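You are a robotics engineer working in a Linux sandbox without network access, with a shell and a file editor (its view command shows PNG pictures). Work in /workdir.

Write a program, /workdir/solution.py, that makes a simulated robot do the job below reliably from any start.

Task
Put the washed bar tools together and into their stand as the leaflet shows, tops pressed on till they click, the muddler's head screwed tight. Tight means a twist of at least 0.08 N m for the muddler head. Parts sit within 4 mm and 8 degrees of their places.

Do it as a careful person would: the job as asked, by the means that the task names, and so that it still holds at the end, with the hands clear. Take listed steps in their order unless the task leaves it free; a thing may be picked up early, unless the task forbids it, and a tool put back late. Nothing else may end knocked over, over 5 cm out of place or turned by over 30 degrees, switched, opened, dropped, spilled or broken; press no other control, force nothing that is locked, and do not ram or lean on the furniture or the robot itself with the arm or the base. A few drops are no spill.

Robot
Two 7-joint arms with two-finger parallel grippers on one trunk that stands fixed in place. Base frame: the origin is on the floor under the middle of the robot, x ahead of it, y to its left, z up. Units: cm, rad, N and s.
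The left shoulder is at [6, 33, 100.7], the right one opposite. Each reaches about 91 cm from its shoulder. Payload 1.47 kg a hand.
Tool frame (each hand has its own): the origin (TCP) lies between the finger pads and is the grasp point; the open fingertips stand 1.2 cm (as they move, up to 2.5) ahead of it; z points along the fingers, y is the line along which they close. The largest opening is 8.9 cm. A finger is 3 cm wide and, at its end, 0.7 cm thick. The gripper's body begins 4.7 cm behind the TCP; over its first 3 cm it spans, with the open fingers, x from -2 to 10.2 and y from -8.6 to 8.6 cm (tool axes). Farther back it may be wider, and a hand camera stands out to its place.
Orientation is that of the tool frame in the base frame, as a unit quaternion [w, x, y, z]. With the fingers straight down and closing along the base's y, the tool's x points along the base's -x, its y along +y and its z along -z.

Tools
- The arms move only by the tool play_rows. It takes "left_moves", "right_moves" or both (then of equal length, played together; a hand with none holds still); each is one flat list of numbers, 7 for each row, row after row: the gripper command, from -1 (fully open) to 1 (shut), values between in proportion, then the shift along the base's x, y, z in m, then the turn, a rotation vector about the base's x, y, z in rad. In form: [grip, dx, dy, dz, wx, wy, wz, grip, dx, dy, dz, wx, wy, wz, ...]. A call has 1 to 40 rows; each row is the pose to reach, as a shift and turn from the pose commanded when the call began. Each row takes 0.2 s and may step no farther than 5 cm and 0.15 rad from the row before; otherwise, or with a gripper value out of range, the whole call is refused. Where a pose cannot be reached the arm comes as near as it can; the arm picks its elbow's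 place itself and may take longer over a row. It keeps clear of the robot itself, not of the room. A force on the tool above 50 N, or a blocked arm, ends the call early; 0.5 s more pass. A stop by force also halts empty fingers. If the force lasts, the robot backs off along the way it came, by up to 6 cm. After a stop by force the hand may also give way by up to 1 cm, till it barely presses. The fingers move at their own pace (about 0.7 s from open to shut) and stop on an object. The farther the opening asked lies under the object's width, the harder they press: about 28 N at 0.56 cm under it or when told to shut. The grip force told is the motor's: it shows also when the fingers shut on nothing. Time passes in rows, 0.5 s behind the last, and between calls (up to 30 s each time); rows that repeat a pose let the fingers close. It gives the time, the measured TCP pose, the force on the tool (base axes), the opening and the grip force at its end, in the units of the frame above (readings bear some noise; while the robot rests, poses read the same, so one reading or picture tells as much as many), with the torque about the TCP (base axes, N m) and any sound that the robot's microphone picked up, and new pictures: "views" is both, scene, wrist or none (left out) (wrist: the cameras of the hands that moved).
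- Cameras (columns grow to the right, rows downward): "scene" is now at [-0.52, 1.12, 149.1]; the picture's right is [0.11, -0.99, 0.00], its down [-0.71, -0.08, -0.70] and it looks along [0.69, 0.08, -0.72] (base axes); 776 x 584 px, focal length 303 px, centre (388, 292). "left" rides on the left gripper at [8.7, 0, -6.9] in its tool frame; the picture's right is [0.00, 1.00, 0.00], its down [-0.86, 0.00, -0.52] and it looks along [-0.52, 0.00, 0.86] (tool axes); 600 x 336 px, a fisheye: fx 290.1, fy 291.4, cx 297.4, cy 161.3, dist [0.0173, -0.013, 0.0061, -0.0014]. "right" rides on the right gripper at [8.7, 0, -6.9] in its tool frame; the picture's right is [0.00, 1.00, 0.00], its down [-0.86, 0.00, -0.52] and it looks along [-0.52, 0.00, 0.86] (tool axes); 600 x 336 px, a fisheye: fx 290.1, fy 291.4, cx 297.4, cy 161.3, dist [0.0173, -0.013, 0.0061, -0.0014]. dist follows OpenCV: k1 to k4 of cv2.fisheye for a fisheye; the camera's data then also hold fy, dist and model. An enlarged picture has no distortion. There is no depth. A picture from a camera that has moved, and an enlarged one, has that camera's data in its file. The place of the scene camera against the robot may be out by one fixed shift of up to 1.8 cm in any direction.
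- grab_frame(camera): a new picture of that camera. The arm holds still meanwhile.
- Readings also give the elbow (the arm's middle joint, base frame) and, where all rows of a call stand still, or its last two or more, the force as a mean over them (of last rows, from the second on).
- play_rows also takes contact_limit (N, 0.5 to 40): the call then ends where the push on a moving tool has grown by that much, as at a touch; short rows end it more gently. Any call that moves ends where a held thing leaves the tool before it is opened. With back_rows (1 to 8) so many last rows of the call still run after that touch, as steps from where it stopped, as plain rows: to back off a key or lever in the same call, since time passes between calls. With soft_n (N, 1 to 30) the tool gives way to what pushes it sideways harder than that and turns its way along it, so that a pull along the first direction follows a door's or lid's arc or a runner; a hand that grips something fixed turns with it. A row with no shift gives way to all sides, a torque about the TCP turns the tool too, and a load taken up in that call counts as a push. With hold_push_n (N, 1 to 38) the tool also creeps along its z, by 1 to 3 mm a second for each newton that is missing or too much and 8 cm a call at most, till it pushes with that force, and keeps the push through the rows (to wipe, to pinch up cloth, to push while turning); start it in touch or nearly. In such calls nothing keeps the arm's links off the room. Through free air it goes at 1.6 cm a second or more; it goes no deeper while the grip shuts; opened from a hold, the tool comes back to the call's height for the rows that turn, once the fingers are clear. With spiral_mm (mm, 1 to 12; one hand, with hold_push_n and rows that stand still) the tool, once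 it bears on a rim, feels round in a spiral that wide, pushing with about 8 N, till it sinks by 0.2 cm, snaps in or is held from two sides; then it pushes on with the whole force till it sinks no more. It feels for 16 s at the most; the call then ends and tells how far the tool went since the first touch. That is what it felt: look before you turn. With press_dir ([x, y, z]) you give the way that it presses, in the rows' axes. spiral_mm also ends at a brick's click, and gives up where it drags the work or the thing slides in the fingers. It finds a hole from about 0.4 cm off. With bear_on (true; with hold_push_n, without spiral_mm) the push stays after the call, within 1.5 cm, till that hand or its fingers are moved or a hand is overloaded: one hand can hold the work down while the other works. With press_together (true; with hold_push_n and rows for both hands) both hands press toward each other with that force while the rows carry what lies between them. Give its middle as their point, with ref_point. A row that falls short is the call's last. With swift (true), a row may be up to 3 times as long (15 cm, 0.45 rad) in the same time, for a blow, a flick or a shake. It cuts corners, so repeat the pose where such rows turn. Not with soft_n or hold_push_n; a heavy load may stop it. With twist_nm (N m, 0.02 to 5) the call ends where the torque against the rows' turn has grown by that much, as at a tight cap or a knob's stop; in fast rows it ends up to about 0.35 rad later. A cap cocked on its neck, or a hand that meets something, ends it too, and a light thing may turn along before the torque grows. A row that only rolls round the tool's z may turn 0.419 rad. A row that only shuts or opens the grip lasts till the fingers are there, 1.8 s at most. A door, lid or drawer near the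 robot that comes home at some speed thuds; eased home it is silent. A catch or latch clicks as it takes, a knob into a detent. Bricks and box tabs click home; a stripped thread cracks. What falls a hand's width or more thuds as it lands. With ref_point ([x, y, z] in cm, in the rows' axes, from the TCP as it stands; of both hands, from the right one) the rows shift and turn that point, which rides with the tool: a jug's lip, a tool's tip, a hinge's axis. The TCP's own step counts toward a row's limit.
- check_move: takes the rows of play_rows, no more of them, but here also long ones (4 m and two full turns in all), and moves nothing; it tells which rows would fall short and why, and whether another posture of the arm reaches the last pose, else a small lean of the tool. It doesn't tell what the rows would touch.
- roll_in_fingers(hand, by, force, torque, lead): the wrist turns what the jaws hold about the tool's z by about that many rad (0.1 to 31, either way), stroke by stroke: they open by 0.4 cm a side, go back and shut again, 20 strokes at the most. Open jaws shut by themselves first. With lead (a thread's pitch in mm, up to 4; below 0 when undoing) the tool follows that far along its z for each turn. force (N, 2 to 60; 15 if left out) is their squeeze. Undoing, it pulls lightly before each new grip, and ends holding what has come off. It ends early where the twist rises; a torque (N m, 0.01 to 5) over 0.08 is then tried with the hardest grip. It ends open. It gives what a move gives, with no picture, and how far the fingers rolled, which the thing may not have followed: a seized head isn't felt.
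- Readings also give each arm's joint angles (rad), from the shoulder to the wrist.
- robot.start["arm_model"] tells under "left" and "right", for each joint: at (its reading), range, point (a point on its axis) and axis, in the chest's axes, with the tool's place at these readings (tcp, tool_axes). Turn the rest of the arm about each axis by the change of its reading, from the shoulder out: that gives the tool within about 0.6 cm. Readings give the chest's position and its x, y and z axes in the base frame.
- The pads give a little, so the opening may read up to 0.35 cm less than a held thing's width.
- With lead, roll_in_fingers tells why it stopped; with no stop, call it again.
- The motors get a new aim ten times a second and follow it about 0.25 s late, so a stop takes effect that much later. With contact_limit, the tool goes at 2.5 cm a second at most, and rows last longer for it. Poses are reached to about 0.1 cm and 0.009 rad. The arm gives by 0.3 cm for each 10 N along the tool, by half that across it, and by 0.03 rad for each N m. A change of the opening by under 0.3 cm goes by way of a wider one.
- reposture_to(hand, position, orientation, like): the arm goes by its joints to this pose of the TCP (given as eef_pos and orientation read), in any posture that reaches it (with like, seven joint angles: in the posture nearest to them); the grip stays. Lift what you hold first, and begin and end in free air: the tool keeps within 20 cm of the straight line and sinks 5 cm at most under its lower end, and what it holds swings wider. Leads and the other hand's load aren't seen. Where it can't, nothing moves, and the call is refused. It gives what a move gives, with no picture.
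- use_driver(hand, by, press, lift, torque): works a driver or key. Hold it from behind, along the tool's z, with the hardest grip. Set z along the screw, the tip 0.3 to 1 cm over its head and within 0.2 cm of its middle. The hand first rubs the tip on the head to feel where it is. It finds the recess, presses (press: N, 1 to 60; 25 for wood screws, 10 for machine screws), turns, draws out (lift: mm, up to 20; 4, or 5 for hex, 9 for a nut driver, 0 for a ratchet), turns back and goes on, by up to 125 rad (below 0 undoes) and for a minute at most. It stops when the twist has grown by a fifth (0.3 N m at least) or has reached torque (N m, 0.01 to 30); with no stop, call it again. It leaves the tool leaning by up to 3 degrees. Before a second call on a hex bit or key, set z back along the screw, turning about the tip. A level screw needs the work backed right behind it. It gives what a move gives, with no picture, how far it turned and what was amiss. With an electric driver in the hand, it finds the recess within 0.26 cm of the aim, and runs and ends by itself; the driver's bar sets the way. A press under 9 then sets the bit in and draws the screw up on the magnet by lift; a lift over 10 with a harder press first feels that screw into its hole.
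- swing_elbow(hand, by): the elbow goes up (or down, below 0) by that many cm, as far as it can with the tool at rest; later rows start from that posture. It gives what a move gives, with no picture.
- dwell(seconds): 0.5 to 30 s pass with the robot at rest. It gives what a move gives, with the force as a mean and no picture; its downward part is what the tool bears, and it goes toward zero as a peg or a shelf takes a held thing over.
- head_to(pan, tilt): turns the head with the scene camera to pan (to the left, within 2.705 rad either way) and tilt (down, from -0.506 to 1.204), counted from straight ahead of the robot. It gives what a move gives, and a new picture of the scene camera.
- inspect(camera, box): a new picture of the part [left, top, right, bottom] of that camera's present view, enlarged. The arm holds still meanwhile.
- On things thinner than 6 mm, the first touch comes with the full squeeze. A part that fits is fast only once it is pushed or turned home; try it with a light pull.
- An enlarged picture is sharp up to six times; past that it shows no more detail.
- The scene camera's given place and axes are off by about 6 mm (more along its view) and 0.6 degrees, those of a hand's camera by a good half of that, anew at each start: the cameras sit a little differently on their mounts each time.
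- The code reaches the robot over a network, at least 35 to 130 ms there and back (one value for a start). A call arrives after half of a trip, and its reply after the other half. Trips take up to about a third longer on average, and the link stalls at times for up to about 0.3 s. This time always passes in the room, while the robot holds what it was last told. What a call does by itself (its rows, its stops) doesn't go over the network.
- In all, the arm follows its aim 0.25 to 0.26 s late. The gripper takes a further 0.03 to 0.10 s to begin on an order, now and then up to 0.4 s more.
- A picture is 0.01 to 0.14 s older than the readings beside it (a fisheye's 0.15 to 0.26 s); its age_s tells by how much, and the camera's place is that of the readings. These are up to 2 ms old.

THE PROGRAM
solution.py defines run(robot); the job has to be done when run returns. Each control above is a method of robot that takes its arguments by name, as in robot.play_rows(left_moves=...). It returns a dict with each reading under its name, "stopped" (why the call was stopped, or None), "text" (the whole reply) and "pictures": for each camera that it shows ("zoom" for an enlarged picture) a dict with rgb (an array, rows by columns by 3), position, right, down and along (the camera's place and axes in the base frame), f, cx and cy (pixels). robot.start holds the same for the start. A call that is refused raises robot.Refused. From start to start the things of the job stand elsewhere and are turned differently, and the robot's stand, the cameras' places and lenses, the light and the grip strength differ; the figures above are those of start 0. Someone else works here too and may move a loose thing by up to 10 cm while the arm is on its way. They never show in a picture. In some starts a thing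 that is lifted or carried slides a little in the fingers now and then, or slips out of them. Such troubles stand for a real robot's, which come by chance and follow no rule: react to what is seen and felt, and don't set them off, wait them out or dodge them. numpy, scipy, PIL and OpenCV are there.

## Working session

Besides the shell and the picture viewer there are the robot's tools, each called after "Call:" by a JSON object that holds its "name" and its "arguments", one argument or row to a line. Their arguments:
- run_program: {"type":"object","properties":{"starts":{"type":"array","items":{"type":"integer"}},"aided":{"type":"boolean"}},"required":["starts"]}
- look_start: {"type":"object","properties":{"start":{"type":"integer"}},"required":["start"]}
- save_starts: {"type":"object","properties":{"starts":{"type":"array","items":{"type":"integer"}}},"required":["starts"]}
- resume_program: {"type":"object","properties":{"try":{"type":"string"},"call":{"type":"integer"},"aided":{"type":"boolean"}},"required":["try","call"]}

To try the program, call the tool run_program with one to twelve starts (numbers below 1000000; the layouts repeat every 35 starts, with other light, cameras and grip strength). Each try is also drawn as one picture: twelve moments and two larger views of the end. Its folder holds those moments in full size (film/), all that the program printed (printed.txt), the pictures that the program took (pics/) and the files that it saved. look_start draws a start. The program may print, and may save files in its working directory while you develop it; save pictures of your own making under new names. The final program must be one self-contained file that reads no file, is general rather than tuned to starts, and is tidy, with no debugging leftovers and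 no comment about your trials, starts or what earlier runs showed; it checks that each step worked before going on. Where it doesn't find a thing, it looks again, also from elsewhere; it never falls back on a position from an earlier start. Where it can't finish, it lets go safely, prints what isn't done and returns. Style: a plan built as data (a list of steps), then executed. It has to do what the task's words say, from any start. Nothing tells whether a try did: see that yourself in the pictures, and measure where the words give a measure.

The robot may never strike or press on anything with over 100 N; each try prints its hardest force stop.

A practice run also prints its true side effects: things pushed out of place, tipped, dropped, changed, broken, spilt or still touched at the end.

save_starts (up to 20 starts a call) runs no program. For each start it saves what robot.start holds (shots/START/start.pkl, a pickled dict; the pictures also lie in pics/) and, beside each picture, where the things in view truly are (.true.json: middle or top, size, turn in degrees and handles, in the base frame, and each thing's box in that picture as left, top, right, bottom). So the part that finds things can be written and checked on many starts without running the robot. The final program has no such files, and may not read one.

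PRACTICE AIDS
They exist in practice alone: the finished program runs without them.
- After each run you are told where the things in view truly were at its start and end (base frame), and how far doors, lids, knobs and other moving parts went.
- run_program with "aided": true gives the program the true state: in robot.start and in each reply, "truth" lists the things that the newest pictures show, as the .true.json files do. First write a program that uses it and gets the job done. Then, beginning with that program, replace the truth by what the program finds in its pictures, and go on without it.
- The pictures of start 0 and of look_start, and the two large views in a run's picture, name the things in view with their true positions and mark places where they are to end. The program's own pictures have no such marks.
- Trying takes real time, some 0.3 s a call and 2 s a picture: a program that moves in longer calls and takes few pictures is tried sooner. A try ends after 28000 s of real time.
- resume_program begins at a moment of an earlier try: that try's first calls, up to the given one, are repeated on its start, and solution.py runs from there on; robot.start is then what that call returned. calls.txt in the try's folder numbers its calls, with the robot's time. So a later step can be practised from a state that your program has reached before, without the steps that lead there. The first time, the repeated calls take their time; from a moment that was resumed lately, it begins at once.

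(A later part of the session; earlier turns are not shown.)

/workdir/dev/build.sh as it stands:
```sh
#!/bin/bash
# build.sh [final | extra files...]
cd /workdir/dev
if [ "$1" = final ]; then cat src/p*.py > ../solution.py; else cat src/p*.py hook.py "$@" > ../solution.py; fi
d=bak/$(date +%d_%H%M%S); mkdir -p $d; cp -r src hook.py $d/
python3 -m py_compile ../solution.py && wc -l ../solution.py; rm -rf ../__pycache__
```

```bash
cd /workdir/dev; cat src/p6_planner.py
```

```text
# --------------------------------------------------------------------------
# Planning grips and paths that touch nothing else
# --------------------------------------------------------------------------

# For each kind: heights of the fingers' lowest corner over its foot, and leans of the tool, best first.
GRIPS = {
    'body': ((5.5, 6.5, 7.6), (30, 20, 40)), 'top': ((3.85,), (25, 15, 35)), 'cap': ((0.5,), (25, 15, 35)),
    'bottle': ((7.7,), (30, 20, 40)), 'pourer': ((1.55,), (20, 28, 12, 36)), 'handle': ((9, 10.4), (30, 20, 40)),
    'head': ((0.7,), (22, 30, 14, 38)), 'reamer': ((7.3,), (30, 20, 40)), 'large thimble': ((4, 4.8), (30, 20, 40)),
    'small thimble': ((3.6,), (30, 20, 40)), 'pick': ((6.7, 5.9), (33, 25, 40, 17)),
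    'stirrer': ((9.4, 8), (33, 25, 40)), 'julep': ((3.8,), (46, 54, 60)),
}
# Boxes in the stand's frame that are taken to be full of other things.
BEYOND_WORK_AREA = Boxes([box([-23, 44, -5], [40, 99, 4]), box([-23, -99, -5], [40, -46, 4]),
                          box([17, -99, -5], [40, -39, 32]), box([31, -99, -5], [60, 99, 60])])
# Heights on the handle and leans of the tool for holding it while its head is screwed on.
HOLDS = ((7.6, 88), (8.4, 88), (6.8, 82))
ROOMY, AMPLE, TIGHT = 1.6, 1.2, 0.45
CRUISE = 97.0
LIFT, SLIDE = 3.0, 1.6
# Leans of the tool against a part's axis, and depths of the axis between the fingers, for parts that are hard to get at.
ODD_PITCHES = (65, 55, 75, 45, 82, 90, 30, 15, 105, 120, 135)
ODD_DEPTHS = (1.7, 1.3, 0.9, 0.6, 0.4, 0.25, 0.12, 0, -0.15, -0.3)

Grip = namedtuple('Grip', 'tool width merit', defaults=[0])
Way = namedtuple('Way', 'hand tool hover opening posture room merit arc', defaults=[0])
Transfer = namedtuple('Transfer', 'grip pick place goal')


def corner_grip(shape, height, pitch):
    """A grip on the part's flanks, as the tool's pose in the part's frame and the width held."""
    R = attitude(0, pitch)
    span = height + np.linspace(0.1, min(4.5, 3 / np.sin(np.radians(pitch))), 20)
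    width = round(2 * float(shape.radius_at(span).max()), 2)
    return Grip(Pose([-0.4, 0, height] - R @ [-FINGER_HALF_WIDTH, 0, fingertip(width)], R), width)


def cross_grip(shape, height, pitch, depth):
    """A grip across the part, whose axis passes that deep between the fingers; its merit is the length pinched."""
    R, heights = attitude(0, pitch), np.arange(0.05, shape.z[-1], 0.1)
    x, _, z = Pose(height * UP + depth * R[:, 2], R).local(heights[:, None] * UP).T
    margins = np.minimum(FINGER_HALF_WIDTH - np.abs(x), np.minimum(-z, z + 4))
    radii = shape.radius_at(heights) * (margins > 0)
    width = round(2 * float(radii.max()), 2)
    pinched = np.clip(margins[radii > radii.max() - 0.1] / np.clip(width / 2, 0.3, 0.8), 0, 1).sum() / 10
    return Grip(Pose(height * UP - R @ [0, 0, fingertip(width) - depth], R), width, min(pinched, 1.5))


def from_side(grip, degrees):
    return grip._replace(tool=Pose(R=about_z(degrees)) @ grip.tool)


def grips(thing):
    """The usual grips on a thing, best first; for one with a blade, also from several sides."""
    plain = [corner_grip(thing.shape, height, pitch) for height, pitch in itertools.product(*GRIPS[thing.kind])]
    return [from_side(grip, side) for grip in plain for side in (fan(6, 11) if thing.shape.blade else [0])]


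@functools.cache
def odd_grips(shape):
    """For each lean and height the grips across a part, deepest first, that hold it well and meet no wider part."""
    flanks = np.vstack([shape.skin + 0.2 * UP, shape.skin - 0.2 * UP])
    heights = np.arange(0.25 * shape.length, shape.z[-1] + 1.6, max(0.4, shape.length / 13))
    families = [[cross_grip(shape, height, pitch, depth) for depth in ODD_DEPTHS]
                for pitch, height in itertools.product(ODD_PITCHES, heights)]
    return [[grip._replace(merit=grip.merit - 0.06 * norm(grip.tool.apply([0, 0, 1.5]) - shape.centre))
             for grip in family if grip.merit > 0.55
             and clearance(flanks, grip.tool, round(grip.width + 0.2, 1), 0.3) > 0] for family in families]


def underside(pose):
    """The side of a tilted part that faces down."""
    return bearing(-pose.R[2])


def askew(pose):
    return 15 < pose.tilt < 165


def lowest(tool, gap):
    return (gripper(gap).skin @ tool.R[2]).min() + tool.p[2]


def at_cruise(tool, gap):
    """The pose, lifted if need be till the gripper is above all loose things."""
    return tool + max(0, CRUISE - lowest(tool, gap)) * UP


def parked(hand):
    return Pose([38, hand.side * 48, 114], attitude(-hand.side * 10, 30))


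def is_parked(hand):
    return norm(hand.aim.p - parked(hand).p) < 1


def clearance(points, tool, gap, limit=ROOMY):
    """The distance from the gripper to the nearest of the points, up to the limit."""
    shape, (x, y, z) = gripper(gap), tool.R.T @ points.T - (tool.p @ tool.R)[:, None]
    low, high = shape.bounds[0] - limit, shape.bounds[1] + limit
    near = (z > low[2]) & (z < high[2]) & (y > low[1]) & (y < high[1]) & (x > low[0]) & (x < high[0])
    return shape.distance(np.c_[x[near], y[near], z[near]]).min(initial=limit)


def ease(transfer):
    """How good an odd transfer is: a good pinch, room at both ends, and a tool that does not end up level."""
    grip, pick, place, _ = transfer
    return grip.merit + pick.merit + min(pick.room, 0.8) + min(place.room, 0.8) - 2 * max(place.tool.axis[2], -0.45)


def paths_between(hand, start, goal, floor, low):
    """Paths from over start to over goal at rising heights, straight or round a bend, where low ones climb."""
    roll = np.diff([wrapped(pose.yaw + 180 - hand.heading_to(pose.p)) for pose in (start, goal)])[0]
    swing, across = rotvec(start.R.T @ about_z(-roll) @ goal.R), np.cross(UP, unit(level(goal.p - start.p)))

    def corner(a, b, share):
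        return Pose(a.p + share * (b.p - a.p), about_z(share * roll) @ start.R @ turn(share * swing))

    for rise in range(int(123 - floor)):
        a, b = (pose.at_height(max(floor + rise, pose.p[2])) for pose in (start, goal))
        for pull in (0, 7, 14):
            yield [a, corner(a, b, 0.5) + [-pull, 0, 0], b] if pull or abs(roll) > 90 else [a, b]
        if low and rise in (0, 4, 8):
            for share, aside in itertools.product((0.25, 0.45, 0.6, 0.75), fan(4, 3)):
                bend = corner(a, b, share) + aside * across
                yield [a, bend.at_height(a.p[2]), bend.at_height(b.p[2]), b]


class Space:
    """Everything that a hand must keep clear of; the fingers may come close to the host of their part."""

    def __init__(self, world, *ignored, host=None, extra=()):
        things = world.known(*ignored)
        self.stand = world.stand.pose
        self.host = host.cloud() if host else np.zeros((0, 3))
        self.blocks = [thing for thing in things if isinstance(thing.shape, Block)]
        clouds = [thing.cloud() for thing in things if thing not in self.blocks and thing is not host]
        clouds += [thing.pose.apply(thing.shape.skin + 2 * thing.shape.skin_normals)
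                   for thing in things if thing.kind in ('carafe', 'kettle')]
        self.points = np.vstack([*clouds, *extra, np.zeros((1, 3))])
        self.tree = cKDTree(self.points)

    def over_surfaces(self, points):
        """How far each point is from the counter and the blocks."""
        return np.min([points[:, 2] - COUNTER,
                       *(block.shape.solid.distance(block.pose.local(points)) for block in self.blocks)], 0)

    def room(self, tool, gap, limit=ROOMY):
        """The gripper's clearance, up to the limit; the fingertips may all but touch a support."""
        shape = gripper(gap)
        skin = tool.apply(shape.skin)
        low = skin[:, 2] < COUNTER + 7
        surfaces = self.over_surfaces(skin[low])
        surfaces[(shape.skin[low, 2] > -1) & (surfaces > 0.12)] += AMPLE
        beyond = BEYOND_WORK_AREA.distance(self.stand.local(skin[::9])) + TIGHT
        return min(clearance(self.points, tool, gap, limit), surfaces.min(initial=limit), beyond.min())

    def room_for_part(self, shape, pose, limit=ROOMY):
        return min(self.tree.query(pose.apply(shape.skin[::2]), distance_upper_bound=limit)[0].min(), limit)

    def room_for_arm(self, hand, posture):
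        limbs = hand.arm.limbs(posture)
        over_counter = limbs.skin[self.stand.local(limbs.skin)[:, 0] > WORK_AREA[0][0] - 2]
        return min(limbs.distance(self.points[::3]).min(), over_counter[:, 2].min(initial=np.inf) - COUNTER)


class Planner:
    """Plans grips and paths; a pose of the tool at which a grip has failed is used again only for want of another."""

    def __init__(self, world):
        self.world, self.failed = world, []

    def posture(self, hand, tool):
        """An easy posture for a pose of the tool, or None."""
        seeds = [EASY_POSTURE + [-np.radians(hand.heading_to(tool.p)), 0, 0, 0, 0, 0, roll] for roll in (0, 2, -2)]
        if tool.axis[2] > -0.3:
            seeds = [LEVEL_POSTURE * [hand.side, 1, hand.side, 1, hand.side, 1, hand.side]]
        elif tool.R[2, 0] > 0.15 and tool.axis[0] > 0:
            seeds = seeds[:1]
        for seed in seeds:
            q = hand.arm.solve(tool, seed, 30)
            if q is not None and hand.arm.easy(q):
                return q
        return None

    def way(self, hand, thing, pose, grip, space, lift):
        """The roomiest way for the hand to come to, or leave, a grip on the thing at this pose, or None."""
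        tool = pose @ grip.tool
        room = min(space.room(tool + z * UP, grip.width) for z in np.linspace(0, lift, int(lift / 1.7) + 2))
        if any(norm(tool.p - other.p) < 0.6 and np.trace(tool.R.T @ other.R) > 2.95 for other in self.failed):
            room = min(room, TIGHT + 0.01)
        fits = room >= TIGHT and clearance(space.host, tool, grip.width, 0.3) > 0.12
        posture = self.posture(hand, tool) if fits else None
        if posture is None or space.room_for_arm(hand, posture) < 1:
            return None
        cloud, ahead = np.vstack([pose.apply(thing.shape.skin), space.host]), unit(level(tool.axis))
        back = (cloud @ ahead).min() - (tool.apply([FINGER_HALF_WIDTH, 0, 2.55]) @ ahead) - 1.2
        exits = [UP * (cloud[:, 2].max() + 1.2 - lowest(tool, grip.width))] if tool.axis[2] < -0.3 else []
        if tool.axis @ ahead > 0.3:
            exits += [tool.axis * back / (tool.axis @ ahead), ahead * back]
        strain = 0.12 * (np.abs(posture - EASY_POSTURE)[[2, 4, 6]].sum() + 2 * max(0, 1.1 - posture[3]))
        strain += 0.3 * (abs(posture[5]) < 0.12)
        best = None
        for rank, (shift, slack) in enumerate(itertools.product(exits, (1.8, 1.2))):
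            opening, hover, free = min(round(grip.width + slack, 2), FULL_GAP), tool + shift, room
            needed = max(TIGHT, best.merit + strain + 0.05 * rank if best else 0)
            for p in [tool, *polyline([tool, hover, hover + 3 * UP], 1.3)]:
                if free >= needed:
                    free = min(free, space.room(p, opening)) if clearance(cloud, p, opening, 0.3) >= 0.2 else 0
            if free >= needed and hand.arm.follow(posture, polyline([tool, hover, at_cruise(hover, opening) + UP], 3)):
                best = Way(hand, tool, hover, opening, posture, free, free - 0.05 * rank - strain)
        return best

    def best_way(self, hand, thing, pose, grip, space, lift, heading=None):
        """The best way to a grip, or None; a round part may be taken from any side."""
        wanted = about_z(hand.heading_to(pose.p) if heading is None else heading) @ [1, 0, -3]
        natural = (underside(pose) if askew(pose) else bearing(wanted @ pose.R)) - bearing(grip.tool.axis)
        spins = [180 * round(natural / 180)] if thing.shape.blade else natural + np.array(fan(15, 6))
        poses = [spun(pose, spin) for spin in spins]
        bounds = [space.room(p @ grip.tool, min(round(grip.width + 1.2, 2), FULL_GAP)) for p in poses]
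        best = None
        for bound, pose in sorted(zip(bounds, poses), key=lambda pair: -round(pair[0], 1)):
            if bound < TIGHT or (best and best.room > bound - 0.15):
                break
            way = self.way(hand, thing, pose, grip, space, lift)
            if way and (not best or way.merit > best.merit):
                best = way
        return best

    def space_around(self, thing, ignored):
        """The space in which a thing is to be picked up."""
        host = self.world.goal(thing).host
        on_host = host and host.pose and norm(level(thing.middle - host.middle)) < 2
        return Space(self.world, thing, *ignored, host=host if on_host else None)

    def can_carry(self, thing, transfer, space):
        grip, pick, place, goal = transfer
        return self.route(pick.hand, pick.tool + (self.world.sunk(thing) + LIFT) * UP, pick.posture,
                          place.tool + (goal.depth + LIFT) * UP, grip.width, space, (thing.shape, grip.tool.inverse()))[0]

    def transfer(self, thing, goal, ignored=()):
        """The best hand, usual grip and ways to take a standing thing and bring it to the goal, or None."""
        if thing.pose.tilt > 15:
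            return None
        here, there = self.space_around(thing, ignored), Space(self.world, thing, *ignored, host=goal.host)
        whole, lift = Space(self.world, thing, *ignored), self.world.sunk(thing) + LIFT
        best, best_merit, choice = None, -np.inf, grips(thing)
        hands = sorted(self.world.hands, key=lambda hand: -hand.side * (thing.pose.p[1] + goal.pose.p[1]))
        for (h, hand), (g, grip) in itertools.product(enumerate(hands), enumerate(choice)):
            place = self.best_way(hand, thing, goal.pose, grip, there, goal.depth + LIFT)
            pick = place and self.best_way(hand, thing, thing.pose, grip, here, lift)
            if not pick:
                continue
            merit = min(pick.merit, place.merit) + 0.2 * (pick.merit + place.merit) - 0.2 * g / len(choice) - 0.05 * h
            if merit > best_merit and self.can_carry(thing, Transfer(grip, pick, place, goal), whole):
                best, best_merit = Transfer(grip, pick, place, goal), merit
                if min(pick.room, place.room) >= AMPLE:
                    break
        return best

    def odd_picks(self, thing, space):
        """For each hand, lean and height, a grip that it can get on a thing and the way to it."""
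        pose, lift = thing.pose, self.world.sunk(thing) + LIFT
        sides = underside(pose) + np.array(fan(15, 3)) if askew(pose) else range(0, 360, 15)
        for family in odd_grips(thing.shape):
            options = []
            for side in sides:
                for grip in (from_side(grip, side) for grip in family):
                    room = space.room(pose @ grip.tool, min(round(grip.width + 1.2, 2), FULL_GAP))
                    if room >= TIGHT:
                        options.append((min(room, AMPLE) + grip.merit - abs((pose @ grip.tool).R[2, 1]), grip))
                    if room >= AMPLE:
                        break
            for hand in self.world.hands:
                outward = 0.6 * unit(level(pose.p - hand.arm.shoulder)) @ pose.R
                ranked = sorted(options, key=lambda option: -option[0] - outward @ option[1].tool.axis)[:7]
                ways = ((grip, self.way(hand, thing, pose, grip, space, lift)) for _, grip in ranked)
                yield from itertools.islice(((grip, way) for grip, way in ways if way), 1)

    def stopovers(self, thing):
        """Places to set a part down so as to take it anew: seated, standing, about to tip upright, or lying."""
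        shape = thing.shape
        if thing.name in RACKED:
            seat = self.world.rack_seat(thing)
            if not self.world.collides(thing, seat.pose) and norm(seat.pose.p - thing.pose.p) > 1:
                yield seat
        tilts = [0] * (thing.name in LOOSE) + [22] * bool(shape.length < 2.3 * shape.r[1]) + [90]
        for tilt in tilts:
            for heading in fan(50, 1) if tilt else [0]:
                R = about_z(heading) @ about_y(tilt)
                resting = Pose((shape.sag(R.T[2:])[0] + 0.2 * bool(tilt)) * UP - R @ shape.centre, R)
                yield from itertools.islice(self.free_spots(thing, resting), 3)

    def rescue(self, thing, goal, ignored=()):
        """A transfer for a part that no usual grip gets, to its goal or else to a stopover, or None."""
        whole = Space(self.world, thing, *ignored)
        picks = list(self.odd_picks(thing, self.space_around(thing, ignored)))
        for end in itertools.chain([goal], self.stopovers(thing)) if picks else ():
            there = Space(self.world, thing, *ignored, host=end.host)
            transfers = [Transfer(grip, pick, self.best_way(pick.hand, thing, end.pose, grip, there, end.depth + LIFT), end)
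                         for grip, pick in picks]
            for transfer in sorted((t for t in transfers if t.place), key=lambda t: -ease(t))[:8]:
                if self.can_carry(thing, transfer, whole):
                    return transfer
        return None

    def delivery(self, hand, goal, heading):
        """The way to the goal for a load as it really sits in the fingers, and the path to above it, if it has one."""
        thing, grip, drop = hand.load, Grip(hand.hold.inverse(), hand.gap), goal.depth + LIFT
        space, whole, ways = Space(self.world, thing, host=goal.host), Space(self.world, thing), []
        for way in filter(None, (self.best_way(hand, thing, goal.pose, grip, space, drop, heading + by)
                                 for by in fan(30, 1))):
            path, _ = self.route(hand, hand.aim, hand.joints, way.tool + drop * UP, grip.width, whole,
                                 (thing.shape, hand.hold))
            if path:
                return way, path
            ways.append(way)
        if not ways:
            raise Trouble(f'the hand finds no room to set the {thing.name} down')
        return ways[0], None

    def free_spots(self, thing, resting=Pose(), sweep=()):
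        """Places on the counter for a thing, well clear of all else and of the gripper's sweep, handiest first."""
        space, (low, high), found = Space(self.world, thing), self.world.area(-4), []
        for xy in sorted(lattice(low, high, 2), key=lambda xy: norm(xy - thing.pose.p[:2]) + 1.5 * norm(xy * [1, 0.5])):
            pose = resting + [*xy, COUNTER]
            cloud = pose.apply(thing.shape.skin[::2])
            if (all(norm(xy - other) > 7 for other in found) and cloud[:, 0].min() > low[0]
                    and space.room_for_part(thing.shape, pose, 4) >= 4
                    and all(block.shape.solid.distance(block.pose.local(cloud)).min() > 2.5 for block in space.blocks)
                    and all(clearance(cloud, tool, gap, 2.5) >= 2.5 for tool, gap in sweep)):
                found.append(xy)
                yield Goal(None, pose.p, 0, pose.R)

    def way_home(self, hand, start, posture, gap, extra=()):
        """A path for the empty hand up and back to where it can swing freely, and its posture there."""
        space = Space(self.world, extra=extra)
        for end in (parked(hand), Pose([self.world.stand.pose.p[0] - 14, hand.side * 28, 118], start.R)):
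            path, last = self.route(hand, start, posture, end, gap, space)
            if path:
                return path, last
        return None, None

    def screwing(self, head, handle, ignored=()):
        """Ways for one hand to hold the handle from the front and for the other to turn the head, or None."""
        best, best_merit = None, -np.inf
        space = Space(self.world, handle, head, *ignored)
        for holder, turner in itertools.permutations(self.world.hands):
            holds = [self.way(holder, handle, spun(handle.pose, heading - handle.pose.yaw),
                              cross_grip(handle.shape, height, pitch, 1.2), space, 0)
                     for (height, pitch), heading in itertools.product(HOLDS, fan(8, 4))]
            for hold in sorted(filter(None, holds), key=lambda way: -round(way.room, 1))[:6]:
                stroke = self.stroke(turner, head, handle, hold)
                merit = stroke and min(hold.room, stroke.room) + stroke.arc / 100
                if stroke and merit > best_merit:
                    best, best_merit = (hold, stroke), merit
                if best_merit > AMPLE + 0.7:
                    return best
        return best

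    def stroke(self, hand, head, handle, hold):
        """The longest clockwise turn of the head that keeps clear of the holding hand, or None."""
        holder = hold.tool.apply(gripper(hold.opening).skin)
        space, best, best_merit = Space(self.world, head, host=handle, extra=[holder]), None, 0
        for grip in grips(head):
            start = None
            for heading in range(80, -81, -10):
                pose = spun(head.pose, heading - head.pose.yaw)
                tool = pose @ grip.tool
                free = min(space.room(tool + z * UP, grip.width + 1.2) for z in (0, -0.6))
                postures = start and free > 0.8 and hand.arm.follow(posture, [tool])
                if postures and angle < 90:
                    posture, angle, room = postures[-1], angle + 10, min(room, free)
                    if angle >= 40 and angle + 40 * room > best_merit:
                        best, best_merit = start._replace(room=room, arc=angle), angle + 40 * room
                else:
                    start = free > 0.8 and self.way(hand, head, pose, grip, space, 0)
                    posture, angle, room = start and start.posture, 0, free
        return best

    def route(self, hand, start, posture, goal, gap, space, load=None):
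        """The corners of a clear path that the arm can follow, and its last posture.

        A load, given as its shape and its pose in the tool frame, is kept low, but has room to slide a little.
        """
        def clear(tool):
            if not load:
                return space.room(tool, gap, 3) > 2.5
            shape, parts = load[0], [tool @ load[1] + -sag * UP for sag in (SLIDE, 0)]
            return (space.over_surfaces(parts[0].apply(shape.skin)).min() > 1.2 and space.room(tool, gap) > 1.5
                    and all(space.room_for_part(shape, part) > 1.2 for part in parts))

        def exposure(path):
            """How long, how high and how near the counter's edge the load travels."""
            points = np.array([pose.p for pose in (start, *path, goal)])
            middles = (points[1:] + points[:-1]) / 2
            near_edge = np.maximum(0, self.world.area()[0][0] + 12 - middles[:, 0])
            return norm(np.diff(points, axis=0)) @ (3 + middles[:, 2] - points[:, 2].min() + 0.3 * near_edge)

        if load:
            paths = sorted(paths_between(hand, start, goal, min(start.p[2], goal.p[2]), low=True), key=exposure)
        else:
            floor = CRUISE + max(pose.p[2] - lowest(pose, gap) for pose in (start, goal))
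            paths = paths_between(hand, start, goal, min(floor, 112), low=False)
        clear_paths = (path for path in paths if all(map(clear, path)) and all(map(clear, polyline(path, 1.5))))
        for path in itertools.islice(clear_paths, 12):
            postures = hand.arm.follow(posture, polyline([start, *path, goal], 2.5))
            if postures and min(space.room_for_arm(hand, q) for q in postures[::3]) > 1:
                return [*path, goal], postures[-1]
        return None, None
```

```bash
cd /workdir/dev; head -n 290 src/p7_job.py
```

```text
# --------------------------------------------------------------------------
# Looking around
# --------------------------------------------------------------------------

SEARCHES = 2


class Lookout:
    """Finds the things, and finds them again when they have moved."""

    def __init__(self, eyes, world, planner):
        self.eyes, self.world, self.planner = eyes, world, planner
        self.frames, self.first_views = [], []

    def from_head(self):
        """Enlarged views of the two halves of the work area."""
        return [self.eyes.part('scene', frame) for frame in self.frames]

    def retire(self, hand):
        hand.rise(110)
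        hand.swing(parked(hand), EASY_POSTURE)

    def from_above(self, hand, points):
        """Views straight down on each of the points."""
        views = []
        for point in points:
            R = attitude(hand.heading_to(point), 30)
            hand.move(Pose(point - R @ self.eyes.on_tool[hand.name].p, R).at_height(104))
            self.eyes.steady()
            views.append(self.eyes.whole(hand.name))
        return views

    def sweep(self, hand):
        """Views of the hand's half of the work area."""
        tour = ((-11, 29), (7, 29), (7, 9), (-11, 9))
        return self.from_above(hand, [self.world.stand.pose.p + [x, hand.side * y, 0] for x, y in tour])

    def around_stand(self, hand):
        """Enlarged views of the stand from three sides."""
        views, stand = [], self.world.stand
        for aside, pitch in ((-35, 35), (0, 48), (35, 35)):
            hand.move(self.eyes.aim_at(hand, stand.middle + 2 * UP, hand.heading_to(stand.middle) + aside, pitch, 102))
            self.eyes.steady()
            views.append(self.eyes.part(hand.name, (150, 0, 450, 280)))
        return views

    def around_point(self, point, reach):
        """Enlarged views of a place from above and from the sides, taken by the nearest hand that can."""
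        views, space = [], Space(self.world)
        for hand in sorted(self.world.hands, key=lambda hand: norm(point - hand.arm.shoulder)):
            for aside, pitch in ((0, 35), (-45, 55), (45, 55), (0, 62)):
                tool = self.eyes.aim_at(hand, point, hand.heading_to(point) + aside, pitch, 104)
                path = len(views) < 3 and self.planner.route(hand, hand.aim, hand.joints, tool, hand.gap, space)[0]
                if path:
                    with contextlib.suppress(Blocked):
                        hand.move(*path)
                    self.eyes.steady()
                    views.append(self.eyes.zoom(hand.name, point + corners([-reach, -reach, -2], [reach, reach, 4])))
            if not is_parked(hand):
                self.retire(hand)
        return views

    def survey(self):
        """Find the stand, set the cameras right by it, and find everything else."""
        world, stand = self.world, self.world.stand
        for pan, tilt in ((0, 0.75), (0.3, 0.6), (-0.3, 0.9)):
            for camera in self.eyes.cameras.values():
                camera.mount = Pose()
            wide = self.eyes.turn_head(pan, tilt)
            stand.pose = world.find_block(stand, [wide], np.array([45, -25]), np.array([90, 25]))
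            if not stand.pose:
                continue
            self.frames = [self.eyes.frame('scene', stand.pose.p + corners([-22, y, -4], [20, y + 50, 8]))
                           for y in (-4, -46)]
            halves, above, close = self.from_head(), [], []
            for hand in world.hands:
                above += self.sweep(hand)
                close += self.around_stand(hand)
                self.retire(hand)
            calibrate(stand, close + halves)
            if min(likeness(stand.shape, stand.pose, [view]) for view in close + halves) > LIKELY:
                break
        else:
            raise Trouble('the stand is not in sight')
        for name in BYSTANDERS:
            low, high = (stand.pose.p[:2] + corner for corner in BYSTANDERS[name])
            world.assign(world.standing_guesses(world[name], [wide], low, high), [wide, *halves])
        rack = world.find_block(world.rack, halves, *world.area()) or world.find_block(world.rack, above, *world.area())
        if not rack:
            raise Trouble('the rack is not in sight')
        world.rack.pose = world.refit(world.rack, halves + above, rack).pose
        stand.anchor, world.rack.anchor, self.first_views = stand.pose, world.rack.pose, halves
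        self.identify(halves + above)

    def identify(self, views):
        """Find the missing things in the views."""
        world = self.world
        head = [view for view in views if view.camera.name == 'scene']
        world.assign([(thing, goal.pose) for thing in world.missing() for goal in world.homes(thing)], views)
        for group in (head, [view for view in views if view not in head]):
            world.assign([guess for thing in world.missing() if thing.name not in RACKED
                          for guess in world.standing_guesses(thing, group, *world.search_area(thing))], views)

    def hunt(self, thing, head):
        """Look closely wherever a part may have fallen, till it is found."""
        world, best, area = self.world, Fit(None, 0.45 if thing.searches else 0.6), self.world.area(6)
        for view, first in zip(head, self.first_views):
            view.novel = view.changes(first) & view.open_ground(*area) & first.open_ground(*area)
        for point, doubt in world.suspect_points(thing, head):
            close = self.around_point(point, thing.shape.bound + doubt)
            for view in close:
                view.novel = view.open_ground(*area, point[2])
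            best = best_of([best, world.fit_fallen(thing, head, close, point)])
            if best.score > GOOD:
                break
        stayed = bool(best.pose) and not thing.astray and norm(best.pose.p - thing.last_pose.p) < 0.6
        thing.pose, thing.astray, thing.faint = best.pose, False, stayed

    def keep_track(self):
        """With both hands parked, check the whole scene, and search for what has gone."""
        world, head = self.world, self.from_head()
        for block in (world.stand, world.rack):
            world.track_block(block, head)
        for thing in world.check(world.on_counter(), head):
            thing.lose()
        sought, views = [thing for thing in world.missing() if thing.searches < SEARCHES], list(head)
        for thing in [thing for thing in sought if thing.astray]:
            self.hunt(thing, head)
            thing.searches += 1
        self.identify(views)
        for thing in sought:
            if not thing.pose and thing.last_pose and thing.name not in BYSTANDERS:
                self.hunt(thing, head)
        for hand in world.hands:
            if not all(thing.pose for thing in sought):
                views += self.sweep(hand)
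                self.retire(hand)
                self.identify(views)
        for thing in world.missing():
            thing.searches += 1
            if thing.name in BYSTANDERS:
                thing.pose, thing.faint = thing.last_pose, True

    def glance(self, hand):
        """Make sure that what the hand's camera shows of the counter is as it was."""
        self.eyes.steady()
        world = self.world
        near = [thing for thing in world.on_counter() if thing.name in LOOSE or norm(thing.middle - hand.pose.p) < 35]
        gone = world.check([*near, world.stand, world.rack], [self.eyes.whole(hand.name)])
        for thing in gone:
            if thing.anchor:
                thing.faint = True
            else:
                thing.lose()
        if gone:
            raise Trouble('no longer in place: ' + ', '.join(thing.name for thing in gone))

    def close_ups(self, hand, points):
        """An enlarged view of the points from the hand, then one from the head, made to agree on the nearer block."""
        world = self.world
        block = min((world.stand, world.rack), key=lambda b: b.shape.solid.distance(b.pose.local(points)).min())
        near = block.shape.solid.distance(block.pose.local(points)).min() < 1
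        self.eyes.steady()
        view = self.eyes.zoom(hand.name, points)
        if near:
            world.follow_block(block, view)
        yield view
        view = self.eyes.zoom('scene', points)
        if near:
            register(view, block, world.known(block))
        yield view

    def confirm(self, hand, thing):
        """Look closely at a thing that rests under the hand, and note just where it is."""
        views = []
        for view in self.close_ups(hand, np.vstack([thing.cloud(), around(thing.pose.p, 3)])):
            views.append(view)
            found = self.world.refit(thing, views)
            if found.score > GOOD and not askew(thing.pose):
                break
        if found.score > LIKELY and self.world.reversed(thing, found.pose, views[:1]):
            thing.pose = end_for_end(thing.shape, found.pose)
            raise Trouble(f'the {thing.name} is the other way round')
        if found.score > DOUBTFUL:
            thing.pose = found.pose
        elif not thing.faint:
            thing.lose()
            raise Trouble(f'the {thing.name} is not where it was')

    def last_look(self):
        """Look at all that stands in the stand from two sides, and forget what is not there."""
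        world, views = self.world, self.from_head()
        for hand in world.hands:
            hand.move(self.eyes.aim_at(hand, world.stand.middle + 6 * UP, hand.heading_to(world.stand.middle), 50, 112))
            self.eyes.steady()
            views.append(self.eyes.zoom(hand.name, np.vstack([world.stand.cloud(), world.stand.cloud() + 14 * UP])))
            self.retire(hand)
        for thing in world.check([world[name] for name in LOOSE + RACKED if world.in_place(world[name])], views):
            thing.lose()
        if world.missing():
            for thing in world.missing():
                thing.searches = 0
            self.keep_track()


# --------------------------------------------------------------------------
# Handling the parts
# --------------------------------------------------------------------------

# Where to try a part's foot, from where the pictures put it.
TAPS = ((0, 0), (0, 0), (0.1, 0), (-0.1, 0), (0, 0.1), (0, -0.1), (0.15, 0.15), (-0.15, -0.15), (0.15, -0.15),
        (-0.15, 0.15))
SIGHT_HEIGHT, FREE_AIR = 2.4, 116.0
PRESS_FORCES = (14, 20, 26)
THREAD_PITCH = 0.15
FULL_THREAD = 1080
FIRM_TORQUE, LEAST_TORQUE = 0.15, 0.1


class Job:
    def __init__(self, robot):
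        self.link = Link(robot)
        self.hands = [Hand(self.link, name) for name in ('left', 'right')]
        self.world = World(self.hands)
        self.eyes = Eyes(self.link, self.hands)
        self.planner = Planner(self.world)
        self.lookout = Lookout(self.eyes, self.world, self.planner)
        self.fastened, self.screwed = set(), 0

    def begin(self):
        for hand in self.hands:
            hand.swing(parked(hand), EASY_POSTURE)
        self.lookout.survey()

    def other_arm(self, hand):
        other = self.hands[hand is self.hands[0]]
        return [other.pose.apply(gripper(other.gap).skin), other.arm.limbs(other.joints).skin]

    @contextlib.contextmanager
    def trying(self, way):
        """Remember a way on which the arm is blocked, so that another is planned next time."""
        try:
            yield
        except Blocked:
            self.planner.failed.append(way.tool)
            raise

    def reach(self, way, thing):
        """Bring the open hand from its parking place round a thing; returns how the grip had to shift."""
        hand, planned = way.hand, thing.pose
        path, posture = self.planner.way_home(hand, way.hover, hand.arm.solve(way.hover, way.posture), way.opening,
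                                              self.other_arm(hand))
        if not path:
            raise Trouble(f'there is no clear way to the {thing.name}')
        hand.swing(path[-1], posture)
        hand.move(*path[-2::-1], opening=way.opening)
        self.lookout.glance(hand)
        if hand.feel(way.hover.p - hand.aim.p, 4, 0.5):
            self.missed(thing, way.tool, 'the hand met something over it')
        self.lookout.confirm(hand, thing)
        self.lookout.glance(hand)
        pinch = planned.local(way.tool.apply([0, 0, 1.5]))[2] * UP
        shift = thing.pose.apply(pinch) - planned.apply(pinch)
        if norm(shift) > max(0.3, way.room - 0.3) or thing.pose.axis @ planned.axis < 0.97:
            raise Trouble(f'the {thing.name} is not as it seemed from afar')
        hand.move(way.hover + shift)
        hand.way_out = way.hover + shift
        if not hand.feel(way.tool.p - way.hover.p, 4, 0.5):
            hand.trim(np.zeros(3), way.tool.p + shift, 0.08)
        elif norm(way.tool.p + shift - hand.pose.p) < 0.3 and askew(planned):
            hand.move(hand.aim + 0.1 * UP)
        else:
            self.missed(thing, way.tool, 'the fingers met something on their way to it')
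        return shift

    def missed(self, thing, tool, why):
        """Give up a grip; the thing is then looked at anew."""
        self.planner.failed.append(tool)
        thing.lose(astray=True)
        raise Trouble(f'no grip on the {thing.name}: {why}')

    def close_on(self, hand, thing, width):
        hand.grip(0)
        if not width - 0.45 < hand.gap < width + 0.3 or hand.gap < 0.12:
            self.missed(thing, hand.aim, f'the fingers closed to {hand.gap} cm where it is {width} cm wide')

    def withdraw(self, hand):
        """Open the hand and draw it back from the part it was at."""
```

```bash
cd /workdir/dev; tail -n +291 src/p7_job.py; cat src/p8_plan.py; cat hook.py
```

```text
        if hand.way_out:
            hand.load = None
            hand.grip(hand.free_opening)
            way_out, hand.way_out = hand.way_out, None
            hand.move(way_out)

    def park(self, hand):
        self.withdraw(hand)
        if not is_parked(hand):
            path, _ = self.planner.way_home(hand, hand.aim, hand.joints, hand.gap, self.other_arm(hand))
            if path:
                hand.move(*path)
            self.lookout.retire(hand)

    def touch_down(self, hand):
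        """Bring the fingertips all but onto the surface, if that is near, so that they get round a thin part."""
        if Space(self.world).over_surfaces(hand.pose.apply(gripper(hand.gap).skin)).min() < 0.5:
            if hand.feel(-0.7 * UP, 3, 0.08):
                hand.move(hand.aim + 0.08 * UP)

    def fetch(self, thing, transfer):
        hand, lift, pose = transfer.pick.hand, self.world.sunk(thing) + LIFT, thing.pose
        hand.free_opening = transfer.pick.opening
        hand.origin = next((home for home in self.world.homes(thing) if norm(home.pose.p - pose.p) < 0.6),
                           Goal(None, pose.p, 0, pose.R))
        self.reach(transfer.pick, thing)
        if transfer.grip.width < 1.5:
            self.touch_down(hand)
        self.close_on(hand, thing, transfer.grip.width)
        hand.take(thing)
        self.fastened.discard(thing)
        if hand.feel(lift * UP, 10, 0.4):
            raise Trouble(f'the {thing.name} does not come free')
        hand.way_out = None

    def line_up(self, hand, goal, height, aside=(0, 0)):
        """Hold the load as it is to rest, but this high over the rim; returns how far it had to be moved."""
        part, place = hand.pose @ hand.hold, goal.pose
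        R = turn(np.cross(part.axis, place.axis))
        if hand.load.shape.blade and goal.base:
            R = about_z(wrapped(place.yaw - Pose(R=R @ part.R).yaw, 180)) @ R
        foot = place.p + [*aside, goal.depth + height]
        hand.move(hand.aim.turned(R, part.p) + (foot - part.p))
        hand.trim(hand.hold.p, foot, 0.15 * min(height, 1))
        return max(norm(level(foot - part.p)), norm(rotvec(R)) * 5)

    def sight(self, hand, goal):
        """Look at the load and at where it is to go."""
        thing = hand.load
        points = [thing.cloud(), around(goal.pose.p + goal.depth * UP, 3)]
        points += [around(goal.host.pose.p + 3 * UP, 3)] if goal.host else []
        views = list(self.lookout.close_ups(hand, np.vstack(points)))
        self.world.refit_load(hand, views)
        if self.world.reversed(thing, thing.pose, views[:1]) and goal is not hand.origin:
            origin = end_for_end(thing.shape, hand.origin.pose)
            hand.hold, hand.origin = end_for_end(thing.shape, hand.hold), Goal(None, origin.p, 0, origin.R)
            raise Trouble(f'the {thing.name} is the other way round')
        if goal.host:
            found = self.world.refit(goal.host, views, reaches=(0.15, 0.08, 0.05))
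            if found.score > LIKELY:
                goal.host.pose = found.pose

    def short_of(self, hand, goal):
        return (hand.pose @ hand.hold).p[2] - goal.pose.p[2]

    def lower(self, hand, goal):
        """Let the load down till it meets something; True unless that was the rim, which then tells its height."""
        hand.feel(-(self.short_of(hand, goal) + 0.6) * UP, 3, 0.15)
        over_rim = self.short_of(hand, goal) - goal.depth
        if not goal.base or over_rim < -0.45:
            return True
        hand.hold = hand.pose.inverse() @ (hand.pose @ hand.hold + -max(0, over_rim) * UP)
        return False

    def seat(self, hand, goal):
        """Push the load lightly home; True if it is so far in that it may be let go."""
        if goal.base and self.short_of(hand, goal) > 0.25:
            hand.feel(-(self.short_of(hand, goal) + 0.3) * UP, 7, 0.15)
        return self.short_of(hand, goal) < max(0.6, goal.depth / 2)

    def press(self, hand, goal):
        """Press the load down till it clicks; True if it did."""
        for force in PRESS_FORCES:
            if 'snap' not in self.link.sounds:
                hand.play([hand.aim] * 10, hold_push_n=force, press_dir=[0, 0, -1])
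        hand.move(hand.aim + 0.03 * max(0, hand.reading('wrist_force')[2] - 2) * UP)
        return 'snap' in self.link.sounds and 'pop' not in self.link.sounds

    def bring_over(self, hand, goal, heading):
        """Carry the load to over its goal, and see how it sits in the fingers; returns the way to the goal."""
        for _ in range(5):
            way, path = self.planner.delivery(hand, goal, heading)
            if not path:
                hand.feel((FREE_AIR - hand.aim.p[2]) * UP, 4, 2)
                hand.swing(way.tool.at_height(FREE_AIR), way.posture)
                continue
            there = norm(path[-1].p - hand.aim.p) < 2 and norm(rotvec(path[-1].R @ hand.aim.R.T)) < 0.2
            if not (there or hand.carry(*path)):
                self.world.refit_load(hand, list(self.lookout.close_ups(hand, hand.load.cloud())))
                continue
            self.line_up(hand, goal, SIGHT_HEIGHT)
            self.sight(hand, goal)
            if self.line_up(hand, goal, SIGHT_HEIGHT) < 0.35:
                return way
        raise Trouble(f'the {hand.load.name} does not line up with its place')

    def deliver(self, hand, goal, heading, clicks=False):
        """Carry the load to its goal, seat it and let go of it."""
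        thing = hand.load
        for aside in TAPS:
            way = self.bring_over(hand, goal, heading)
            heading = bearing(way.tool.axis)
            self.line_up(hand, goal, 0.3, aside)
            self.link.sounds.clear()
            if self.lower(hand, goal) and (self.press if clicks else self.seat)(hand, goal):
                break
            hand.feel((goal.depth + SIGHT_HEIGHT - self.short_of(hand, goal)) * UP, 12, 0.3)
        else:
            raise Trouble(f'the {thing.name} does not go in')
        if clicks:
            self.fastened.add(thing)
        hand.free_opening, hand.way_out = way.opening, hand.aim + (way.hover.p - way.tool.p)
        self.withdraw(hand)
        if goal.pose.tilt > 5:
            thing.lose(astray=True)
        else:
            thing.pose, thing.faint = Pose(goal.pose.p, about_z(thing.pose.yaw)), False
            self.lookout.confirm(hand, thing)

    def convey(self, thing, transfer, clicks=False):
        with self.trying(transfer.pick):
            self.fetch(thing, transfer)
        with self.trying(transfer.place):
            self.deliver(transfer.pick.hand, transfer.goal, bearing(transfer.place.tool.axis), clicks)

    def make_room(self, plan, *busy):
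        """Make a plan with plan(ignored things), or None; loose parts that are in its way are moved aside first."""
        found = plan(())
        if found:
            return found
        waiting = [thing for thing in self.world.known(*busy) if thing.name in LOOSE and thing.on_counter()]
        ways = [way for way in plan(waiting) or () if isinstance(way, Way)]
        sweep = [(tool, way.opening) for way in ways
                 for tool in [way.tool, *polyline([way.tool, way.hover, at_cruise(way.hover, way.opening)], 1.5)]]
        moved = [self.set_aside(thing, sweep) for thing in waiting
                 if thing.pose and any(clearance(thing.cloud(), tool, gap) < AMPLE for tool, gap in sweep)]
        if not all(thing.pose for thing in busy):
            raise Trouble(f'the {busy[0].name} is out of sight')
        return plan(()) if any(moved) else None

    def set_aside(self, thing, sweep):
        """Move a loose part out of the gripper's sweep; False if there is no way to."""
        spots = list(itertools.islice(self.planner.free_spots(thing, sweep=sweep), 4))
        transfers = itertools.chain((self.planner.transfer(thing, spot) for spot in spots),
                                    (self.planner.rescue(thing, spot) for spot in spots[:1]))
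        transfer = next(filter(None, transfers), None)
        if transfer:
            self.convey(thing, transfer)
            self.park(transfer.pick.hand)
            self.lookout.keep_track()
        return bool(transfer)

    def put(self, thing, clicks=False):
        """Bring a part to its place, or, if no one grip does that, a step nearer to it."""
        goal = self.world.goal(thing)
        transfer = (self.make_room(functools.partial(self.planner.transfer, thing, goal), thing)
                    or self.make_room(functools.partial(self.planner.rescue, thing, goal), thing))
        if not transfer:
            raise Stuck(f'no grip on the {thing.name} keeps clear of the other things')
        self.convey(thing, transfer, clicks and transfer.goal is goal)

    def press_on(self, thing):
        self.put(thing, clicks=True)

    def twist(self, turner, holder, head):
        """The torque (N m) with which the turning hand tightens the head against the holding hand."""
        self.eyes.steady()
        torques = [hand.reading('torque') + np.cross(hand.pose.p - head.pose.p, hand.reading('wrist_force')) / 100
                   for hand in (turner, holder)]
        return (torques[0] - torques[1])[2] / 2

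    def tighten(self, turner, holder, head):
        """Turn on by small steps; True once the twist is firm, or stays high enough while the fingers slip."""
        twists = []
        for _ in range(10):
            turner.play([turner.aim.turned(about_z(-angle), head.pose.p) for angle in (1, 2)])
            twists.append(self.twist(turner, holder, head))
            if twists[-1] >= FIRM_TORQUE:
                return True
        return min(np.median(twists[-6:]), twists[-1]) >= LEAST_TORQUE

    def screw(self, head):
        """Hold the handle with one hand, and turn its head with the other till it is tight."""
        if not self.world.in_place(head):
            return self.put(head)
        handle, width = self.world.goal(head).host, 2 * head.shape.radius
        ways = self.make_room(functools.partial(self.planner.screwing, head, handle), head, handle)
        if not ways:
            raise Stuck('the two hands find no room at the muddler')
        hold, way = ways
        holder, turner = hold.hand, way.hand
        holder.free_opening, turner.free_opening = hold.opening, way.opening
        with self.trying(hold):
            self.reach(hold, handle)
        self.close_on(holder, handle, 2 * handle.shape.radius)
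        with self.trying(way):
            start = way.tool + self.reach(way, head)
        arc = [start.turned(about_z(-angle), head.pose.p) + -angle / 360 * THREAD_PITCH * UP
               for angle in np.linspace(0, way.arc, int(way.arc / 7) + 2)]
        for _ in range(int(2 * FULL_THREAD / way.arc)):
            self.close_on(turner, head, width)
            stiff = turner.play(arc[1:], twist_nm=FIRM_TORQUE)
            if stiff and self.screwed > FULL_THREAD / 4 and self.tighten(turner, holder, head):
                self.fastened.add(head)
                head.pose = head.pose + -FULL_THREAD / 360 * THREAD_PITCH * UP
                return
            back = [pose for pose in arc[::-1] if wrapped(pose.yaw - turner.aim.yaw) > 0]
            if stiff and self.screwed <= FULL_THREAD / 4:
                turner.play(back)  # It has started askew: undo this stroke.
                back = []
            self.screwed += way.arc
            turner.grip(width + 0.9)
            turner.play(back)
        raise Trouble('it does not get tight')

    def put_back(self, hand):
        if hand.load and not hand.way_out:
            self.deliver(hand, hand.origin, bearing(hand.pose.axis))

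    def let_go(self, hand):
        """Let a load that has no place down on what is under it."""
        if hand.load and not hand.way_out:
            thing, hand.way_out = hand.load, hand.aim
            hand.feel((COUNTER - thing.cloud()[:, 2].min() - 0.5) * UP, 2, 0.3)
            hand.load = None
            thing.lose(astray=True)

    def tidy_up(self):
        """Put back whatever is still held, and park the hands."""
        for hand in sorted(self.hands, key=lambda hand: -hand.pose.p[2]):
            for action in (self.put_back, self.let_go, self.park):
                try:
                    action(hand)
                except Trouble as trouble:
                    print(trouble)
            self.park(hand)

    def safely(self, action, *arguments):
        """Do something and tidy up, whatever comes of it; returns the trouble that it met, or None."""
        try:
            action(*arguments)
        except Exception as trouble:
            print(trouble)
            return trouble
        finally:
            self.tidy_up()


# --------------------------------------------------------------------------
# The plan
# --------------------------------------------------------------------------

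Step = namedtuple('Step', 'action part')
PLAN = [
    Step(Job.put, 'body'),
    Step(Job.press_on, 'top'),
    Step(Job.press_on, 'cap'),
    Step(Job.put, 'stirrer 2'),
    Step(Job.put, 'julep'),
    Step(Job.put, 'stirrer 1'),
    Step(Job.put, 'reamer'),
    Step(Job.put, 'handle'),
    Step(Job.put, 'bottle'),
    Step(Job.press_on, 'pourer'),
    Step(Job.put, 'head'),
    Step(Job.screw, 'head'),
    Step(Job.put, 'large thimble'),
    Step(Job.put, 'small thimble'),
    Step(Job.put, 'pick 1'),
    Step(Job.put, 'pick 2'),
    Step(Job.put, 'pick 3'),
    Step(Job.put, 'pick 4'),
]
ATTEMPTS, ROUNDS = 6, 3


def is_done(job, step):
    thing = job.world[step.part]
    return job.world.in_place(thing) and (step.action is Job.put or thing in job.fastened)


def is_ready(job, step):
    """Whether the step's part is in sight, and what it goes on is in place."""
    thing = job.world[step.part]
    host = job.world.goal(thing).host
    return thing.pose and (not host or job.world.in_place(host))


def attempt(job, step):
    """Try a step once, and look at what has come of it; False if there is no use in trying again for now."""
    trouble = job.safely(step.action, job, job.world[step.part])
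    job.safely(job.lookout.keep_track)
    return not isinstance(trouble, Stuck)


def run(robot):
    job = Job(robot)
    try:
        job.begin()
        for _ in range(ROUNDS):
            for step in PLAN:
                for _ in range(ATTEMPTS):
                    if is_done(job, step) or not is_ready(job, step) or not attempt(job, step):
                        break
            job.safely(job.lookout.last_look)
            if all(is_done(job, step) for step in PLAN):
                break
    except Exception as trouble:
        print(f'stopped: {trouble}')
    undone = [f'{step.action.__name__} {step.part}' for step in PLAN if not is_done(job, step)]
    print('not done: ' + ', '.join(undone) if undone else 'all done')


# ---- development hook: logging only ----
import pickle as _pk, time as _tm, traceback as _tb, builtins as _bi
_S = dict(job=None, log=[], t0=_tm.time(), out=open('trace.txt', 'w'))
def _say(*a):
    job = _S['job']
    _bi.print('#%d t%.0f' % (len(_S['log']), job.link.readings.get('t', 0) if job else 0), *a, file=_S['out'], flush=True)
def print(*a):
    import sys
    e = sys.exc_info()[1]
    if e is not None and not isinstance(e, Trouble): _say('BUG', _tb.format_exc()); _bi.print('BUG')
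    _say('PRINT', *a); _bi.print('#%d' % len(_S['log']), *a)
def _P(p): return None if p is None else (p.p.copy(), p.R.copy())
def _f(p): return 'None' if p is None else '[%.2f %.2f %.2f] tilt %.1f yaw %.0f' % (*p.p, p.tilt, p.yaw)
def _snap():
    j = _S['job']
    return dict(things={n: _P(t.pose) for n, t in j.world.things.items()}, mounts={n: _P(c.mount) for n, c in j.eyes.cameras.items()},
                hands={h.name: (h.load and h.load.name, _P(h.hold), _P(h.aim)) for h in j.hands}, fast=[t.name for t in j.fastened])
_call = Link.call
def _call2(self, name, **k):
    snap = _snap()
    try: r = _call(self, name, **k)
    except Trouble as e:
        _say('REFUSED', name, e); raise
    rec = {a: b for a, b in r.items() if a != 'pictures'}
    rec['pictures'] = {c: {a: b for a, b in p.items() if a != 'rgb'} for c, p in (r.get('pictures') or {}).items()}
    _S['log'].append(dict(name=name, args=k, reply=rec, snap=snap))
    heard = [l for l in r['text'].splitlines() if l.startswith('heard')]
    if heard or r.get('stopped') or 'hold_push_n' in k or 'twist_nm' in k:
        h = 'left' if 'left_moves' in k or k.get('hand') == 'left' else 'right'
        _say('  ', name, h, {a: b for a, b in k.items() if 'moves' not in a and a != 'press_dir'}, heard, (r.get('stopped') or '')[:90], r.get(h + '_eef_pos'), 'F', r.get(h + '_wrist_force'), 'T', r.get(h + '_torque'), 'g', r.get(h + '_finger_gap'))
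    return r
Link.call = _call2
def _wrap(cls, name, show):
    old = getattr(cls, name)
    def new(*a, **k):
        t = _tm.time(); r = old(*a, **k)
        try:
            s = show(r, *a, **k)
            if s: _say(name, s, '(%.0fs)' % (_tm.time() - t))
        except Exception: _say(_tb.format_exc())
        return r
    setattr(cls, name, new)
def _truth(thing, n=2):
    if not thing.pose: return ''
    T = [t for e in _S['log'][-n:][::-1] for t in e['reply'].get('truth') or []]
    T = [t for t in T if thing.kind.split()[-1] in t['name']]
    t = min(T, key=lambda t: norm(np.array(t['centre']) - thing.middle), default=None)
    return '' if not t else 'TRUE d%s yaw %s %s' % (np.round(thing.middle - t['centre'], 2), t['yaw'] + 90, {a: b for a, b in t.items() if 'tilt' in a or 'lean' in a})
def _way(w): return '%s p%.0f h%.0f r%.1f o%.1f' % (w.hand.name, 180 - w.tool.tilt, bearing(w.tool.axis), w.room, w.opening)
_fit = fit
def fit(*a, **k):
    r = _fit(*a, **k); _S['best'] = max(_S.get('best', -1), r.score); _S['n'] = _S.get('n', 0) + 1; _S['last'] = r.score; return r
_rl = World.refit_load
def _rl2(self, hand, views):
    old = hand.pose @ hand.hold; _S['best'] = -1; _S['n'] = 0
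    try: _rl(self, hand, views)
    finally:
        new = hand.pose @ hand.hold
        _say('in hand', hand.load.name, _f(new), 'moved', np.round(new.p - old.p, 2), 'score %.2f n%d' % (_S['best'], _S['n']), _truth(hand.load))
World.refit_load = _rl2
_wrap(Planner, 'transfer', lambda r, s, thing, *a: thing.name + ' ' + (_way(r.pick) + ' -> ' + _way(r.place) if r else 'NONE'))
_wrap(Planner, 'rescue', lambda r, s, thing, *a: thing.name + ' ' + _f(thing.pose) + ' ' + (_way(r.pick) + ' -> ' + _way(r.place) + ' m%.1f w%.2f ' % (r.grip.merit, r.grip.width) + (r.goal.base.name if r.goal.base else _f(r.goal.pose)) if r else 'NONE'))
_wrap(World, 'fit_fallen', lambda r, s, thing, head, close, point: '%s at %s views %d: %s score %.2f' % (thing.name, np.round(point, 1), len(close), _f(r.pose), r.score))
_wrap(Lookout, 'hunt', lambda r, s, thing, head: '%s %s %s' % (thing.name, _f(thing.pose), _truth(thing, 8)))
_wrap(Hand, 'carry', lambda r, *a: '' if r else 'BUMP')
_wrap(Planner, 'screwing', lambda r, *a: ' | '.join(_way(w) + ' arc %d' % w.arc for w in r) if r else 'NONE')
_rf = World.refit
def _rf2(*a, **k):
    r = _rf(*a, **k); _S['last'] = r.score; return r
World.refit = _rf2
_wrap(Lookout, 'confirm', lambda r, s, hand, thing: '%s %s score %.2f %s stand %s' % (thing.name, _f(thing.pose), _S['last'], _truth(thing), np.round(s.world.stand.pose.p[:2], 2)))
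_id = Lookout.identify
def _id2(s, views):
    m = s.world.missing(); t = _tm.time(); _id(s, views)
    if m: _say('identify', [(x.name, _f(x.pose), x.faint) for x in m] if len(m) < 6 else [x.name for x in s.world.missing()], '(%.0fs)' % (_tm.time() - t))
Lookout.identify = _id2
_wrap(Job, 'twist', lambda r, s, *a: '%.3f screwed %d' % (r, s.screwed))
_wrap(Lookout, 'last_look', lambda r, s: 'missing %s' % [t.name for t in s.world.missing()])
_wrap(Lookout, 'survey', lambda r, s: '\n' + '\n'.join('      %s %s' % (n, _f(t.pose)) for n, t in s.world.things.items()))
_wrap(Job, 'lower', lambda r, s, hand, goal: '%s %s short %.2f off %s' % (hand.load.name, r, s.short_of(hand, goal), np.round(((hand.pose @ hand.hold).p - goal.pose.p)[:2], 2)))
_wrap(Job, 'close_on', lambda r, s, hand, thing, width: '%s gap %.2f of %.2f F%s' % (thing.name, hand.gap, width, hand.reading('wrist_force')))
_init = Job.__init__
def _init2(self, robot):
    _init(self, robot); _S['job'] = self
Job.__init__ = _init2
_att = attempt
def attempt(job, step):
    _say('=====', step.action.__name__, step.part); r = _att(job, step); _dump(job.link.robot); return r
def _dump(robot):
    st = {a: b for a, b in robot.start.items() if a != 'pictures'}
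    st['pictures'] = {c: {a: b for a, b in p.items() if a != 'rgb'} for c, p in robot.start['pictures'].items()}
    _pk.dump(dict(start=st, log=_S['log'], end=_snap()), open('log.pkl', 'wb'))
_run = run
def run(robot):
    try: _run(robot)
    except Exception:
        _say(_tb.format_exc()); _bi.print(_tb.format_exc()[-400:])
    finally:
        import resource; _dump(robot); _say('real time %.0f s cpu %.0f s mem %.0f MB' % (_tm.time() - _S['t0'], _tm.process_time(), resource.getrusage(0).ru_maxrss / 1e3))
```

```bash
cd /workdir/dev; rm -rf /tmp/var; ./build.sh; df -h /workdir | tail -1; du -sh /workdir/runs
```

```text
2581 ../solution.py
/dev/vda        252G  5.3G   76G   7% /
3.8G	/workdir/runs
```

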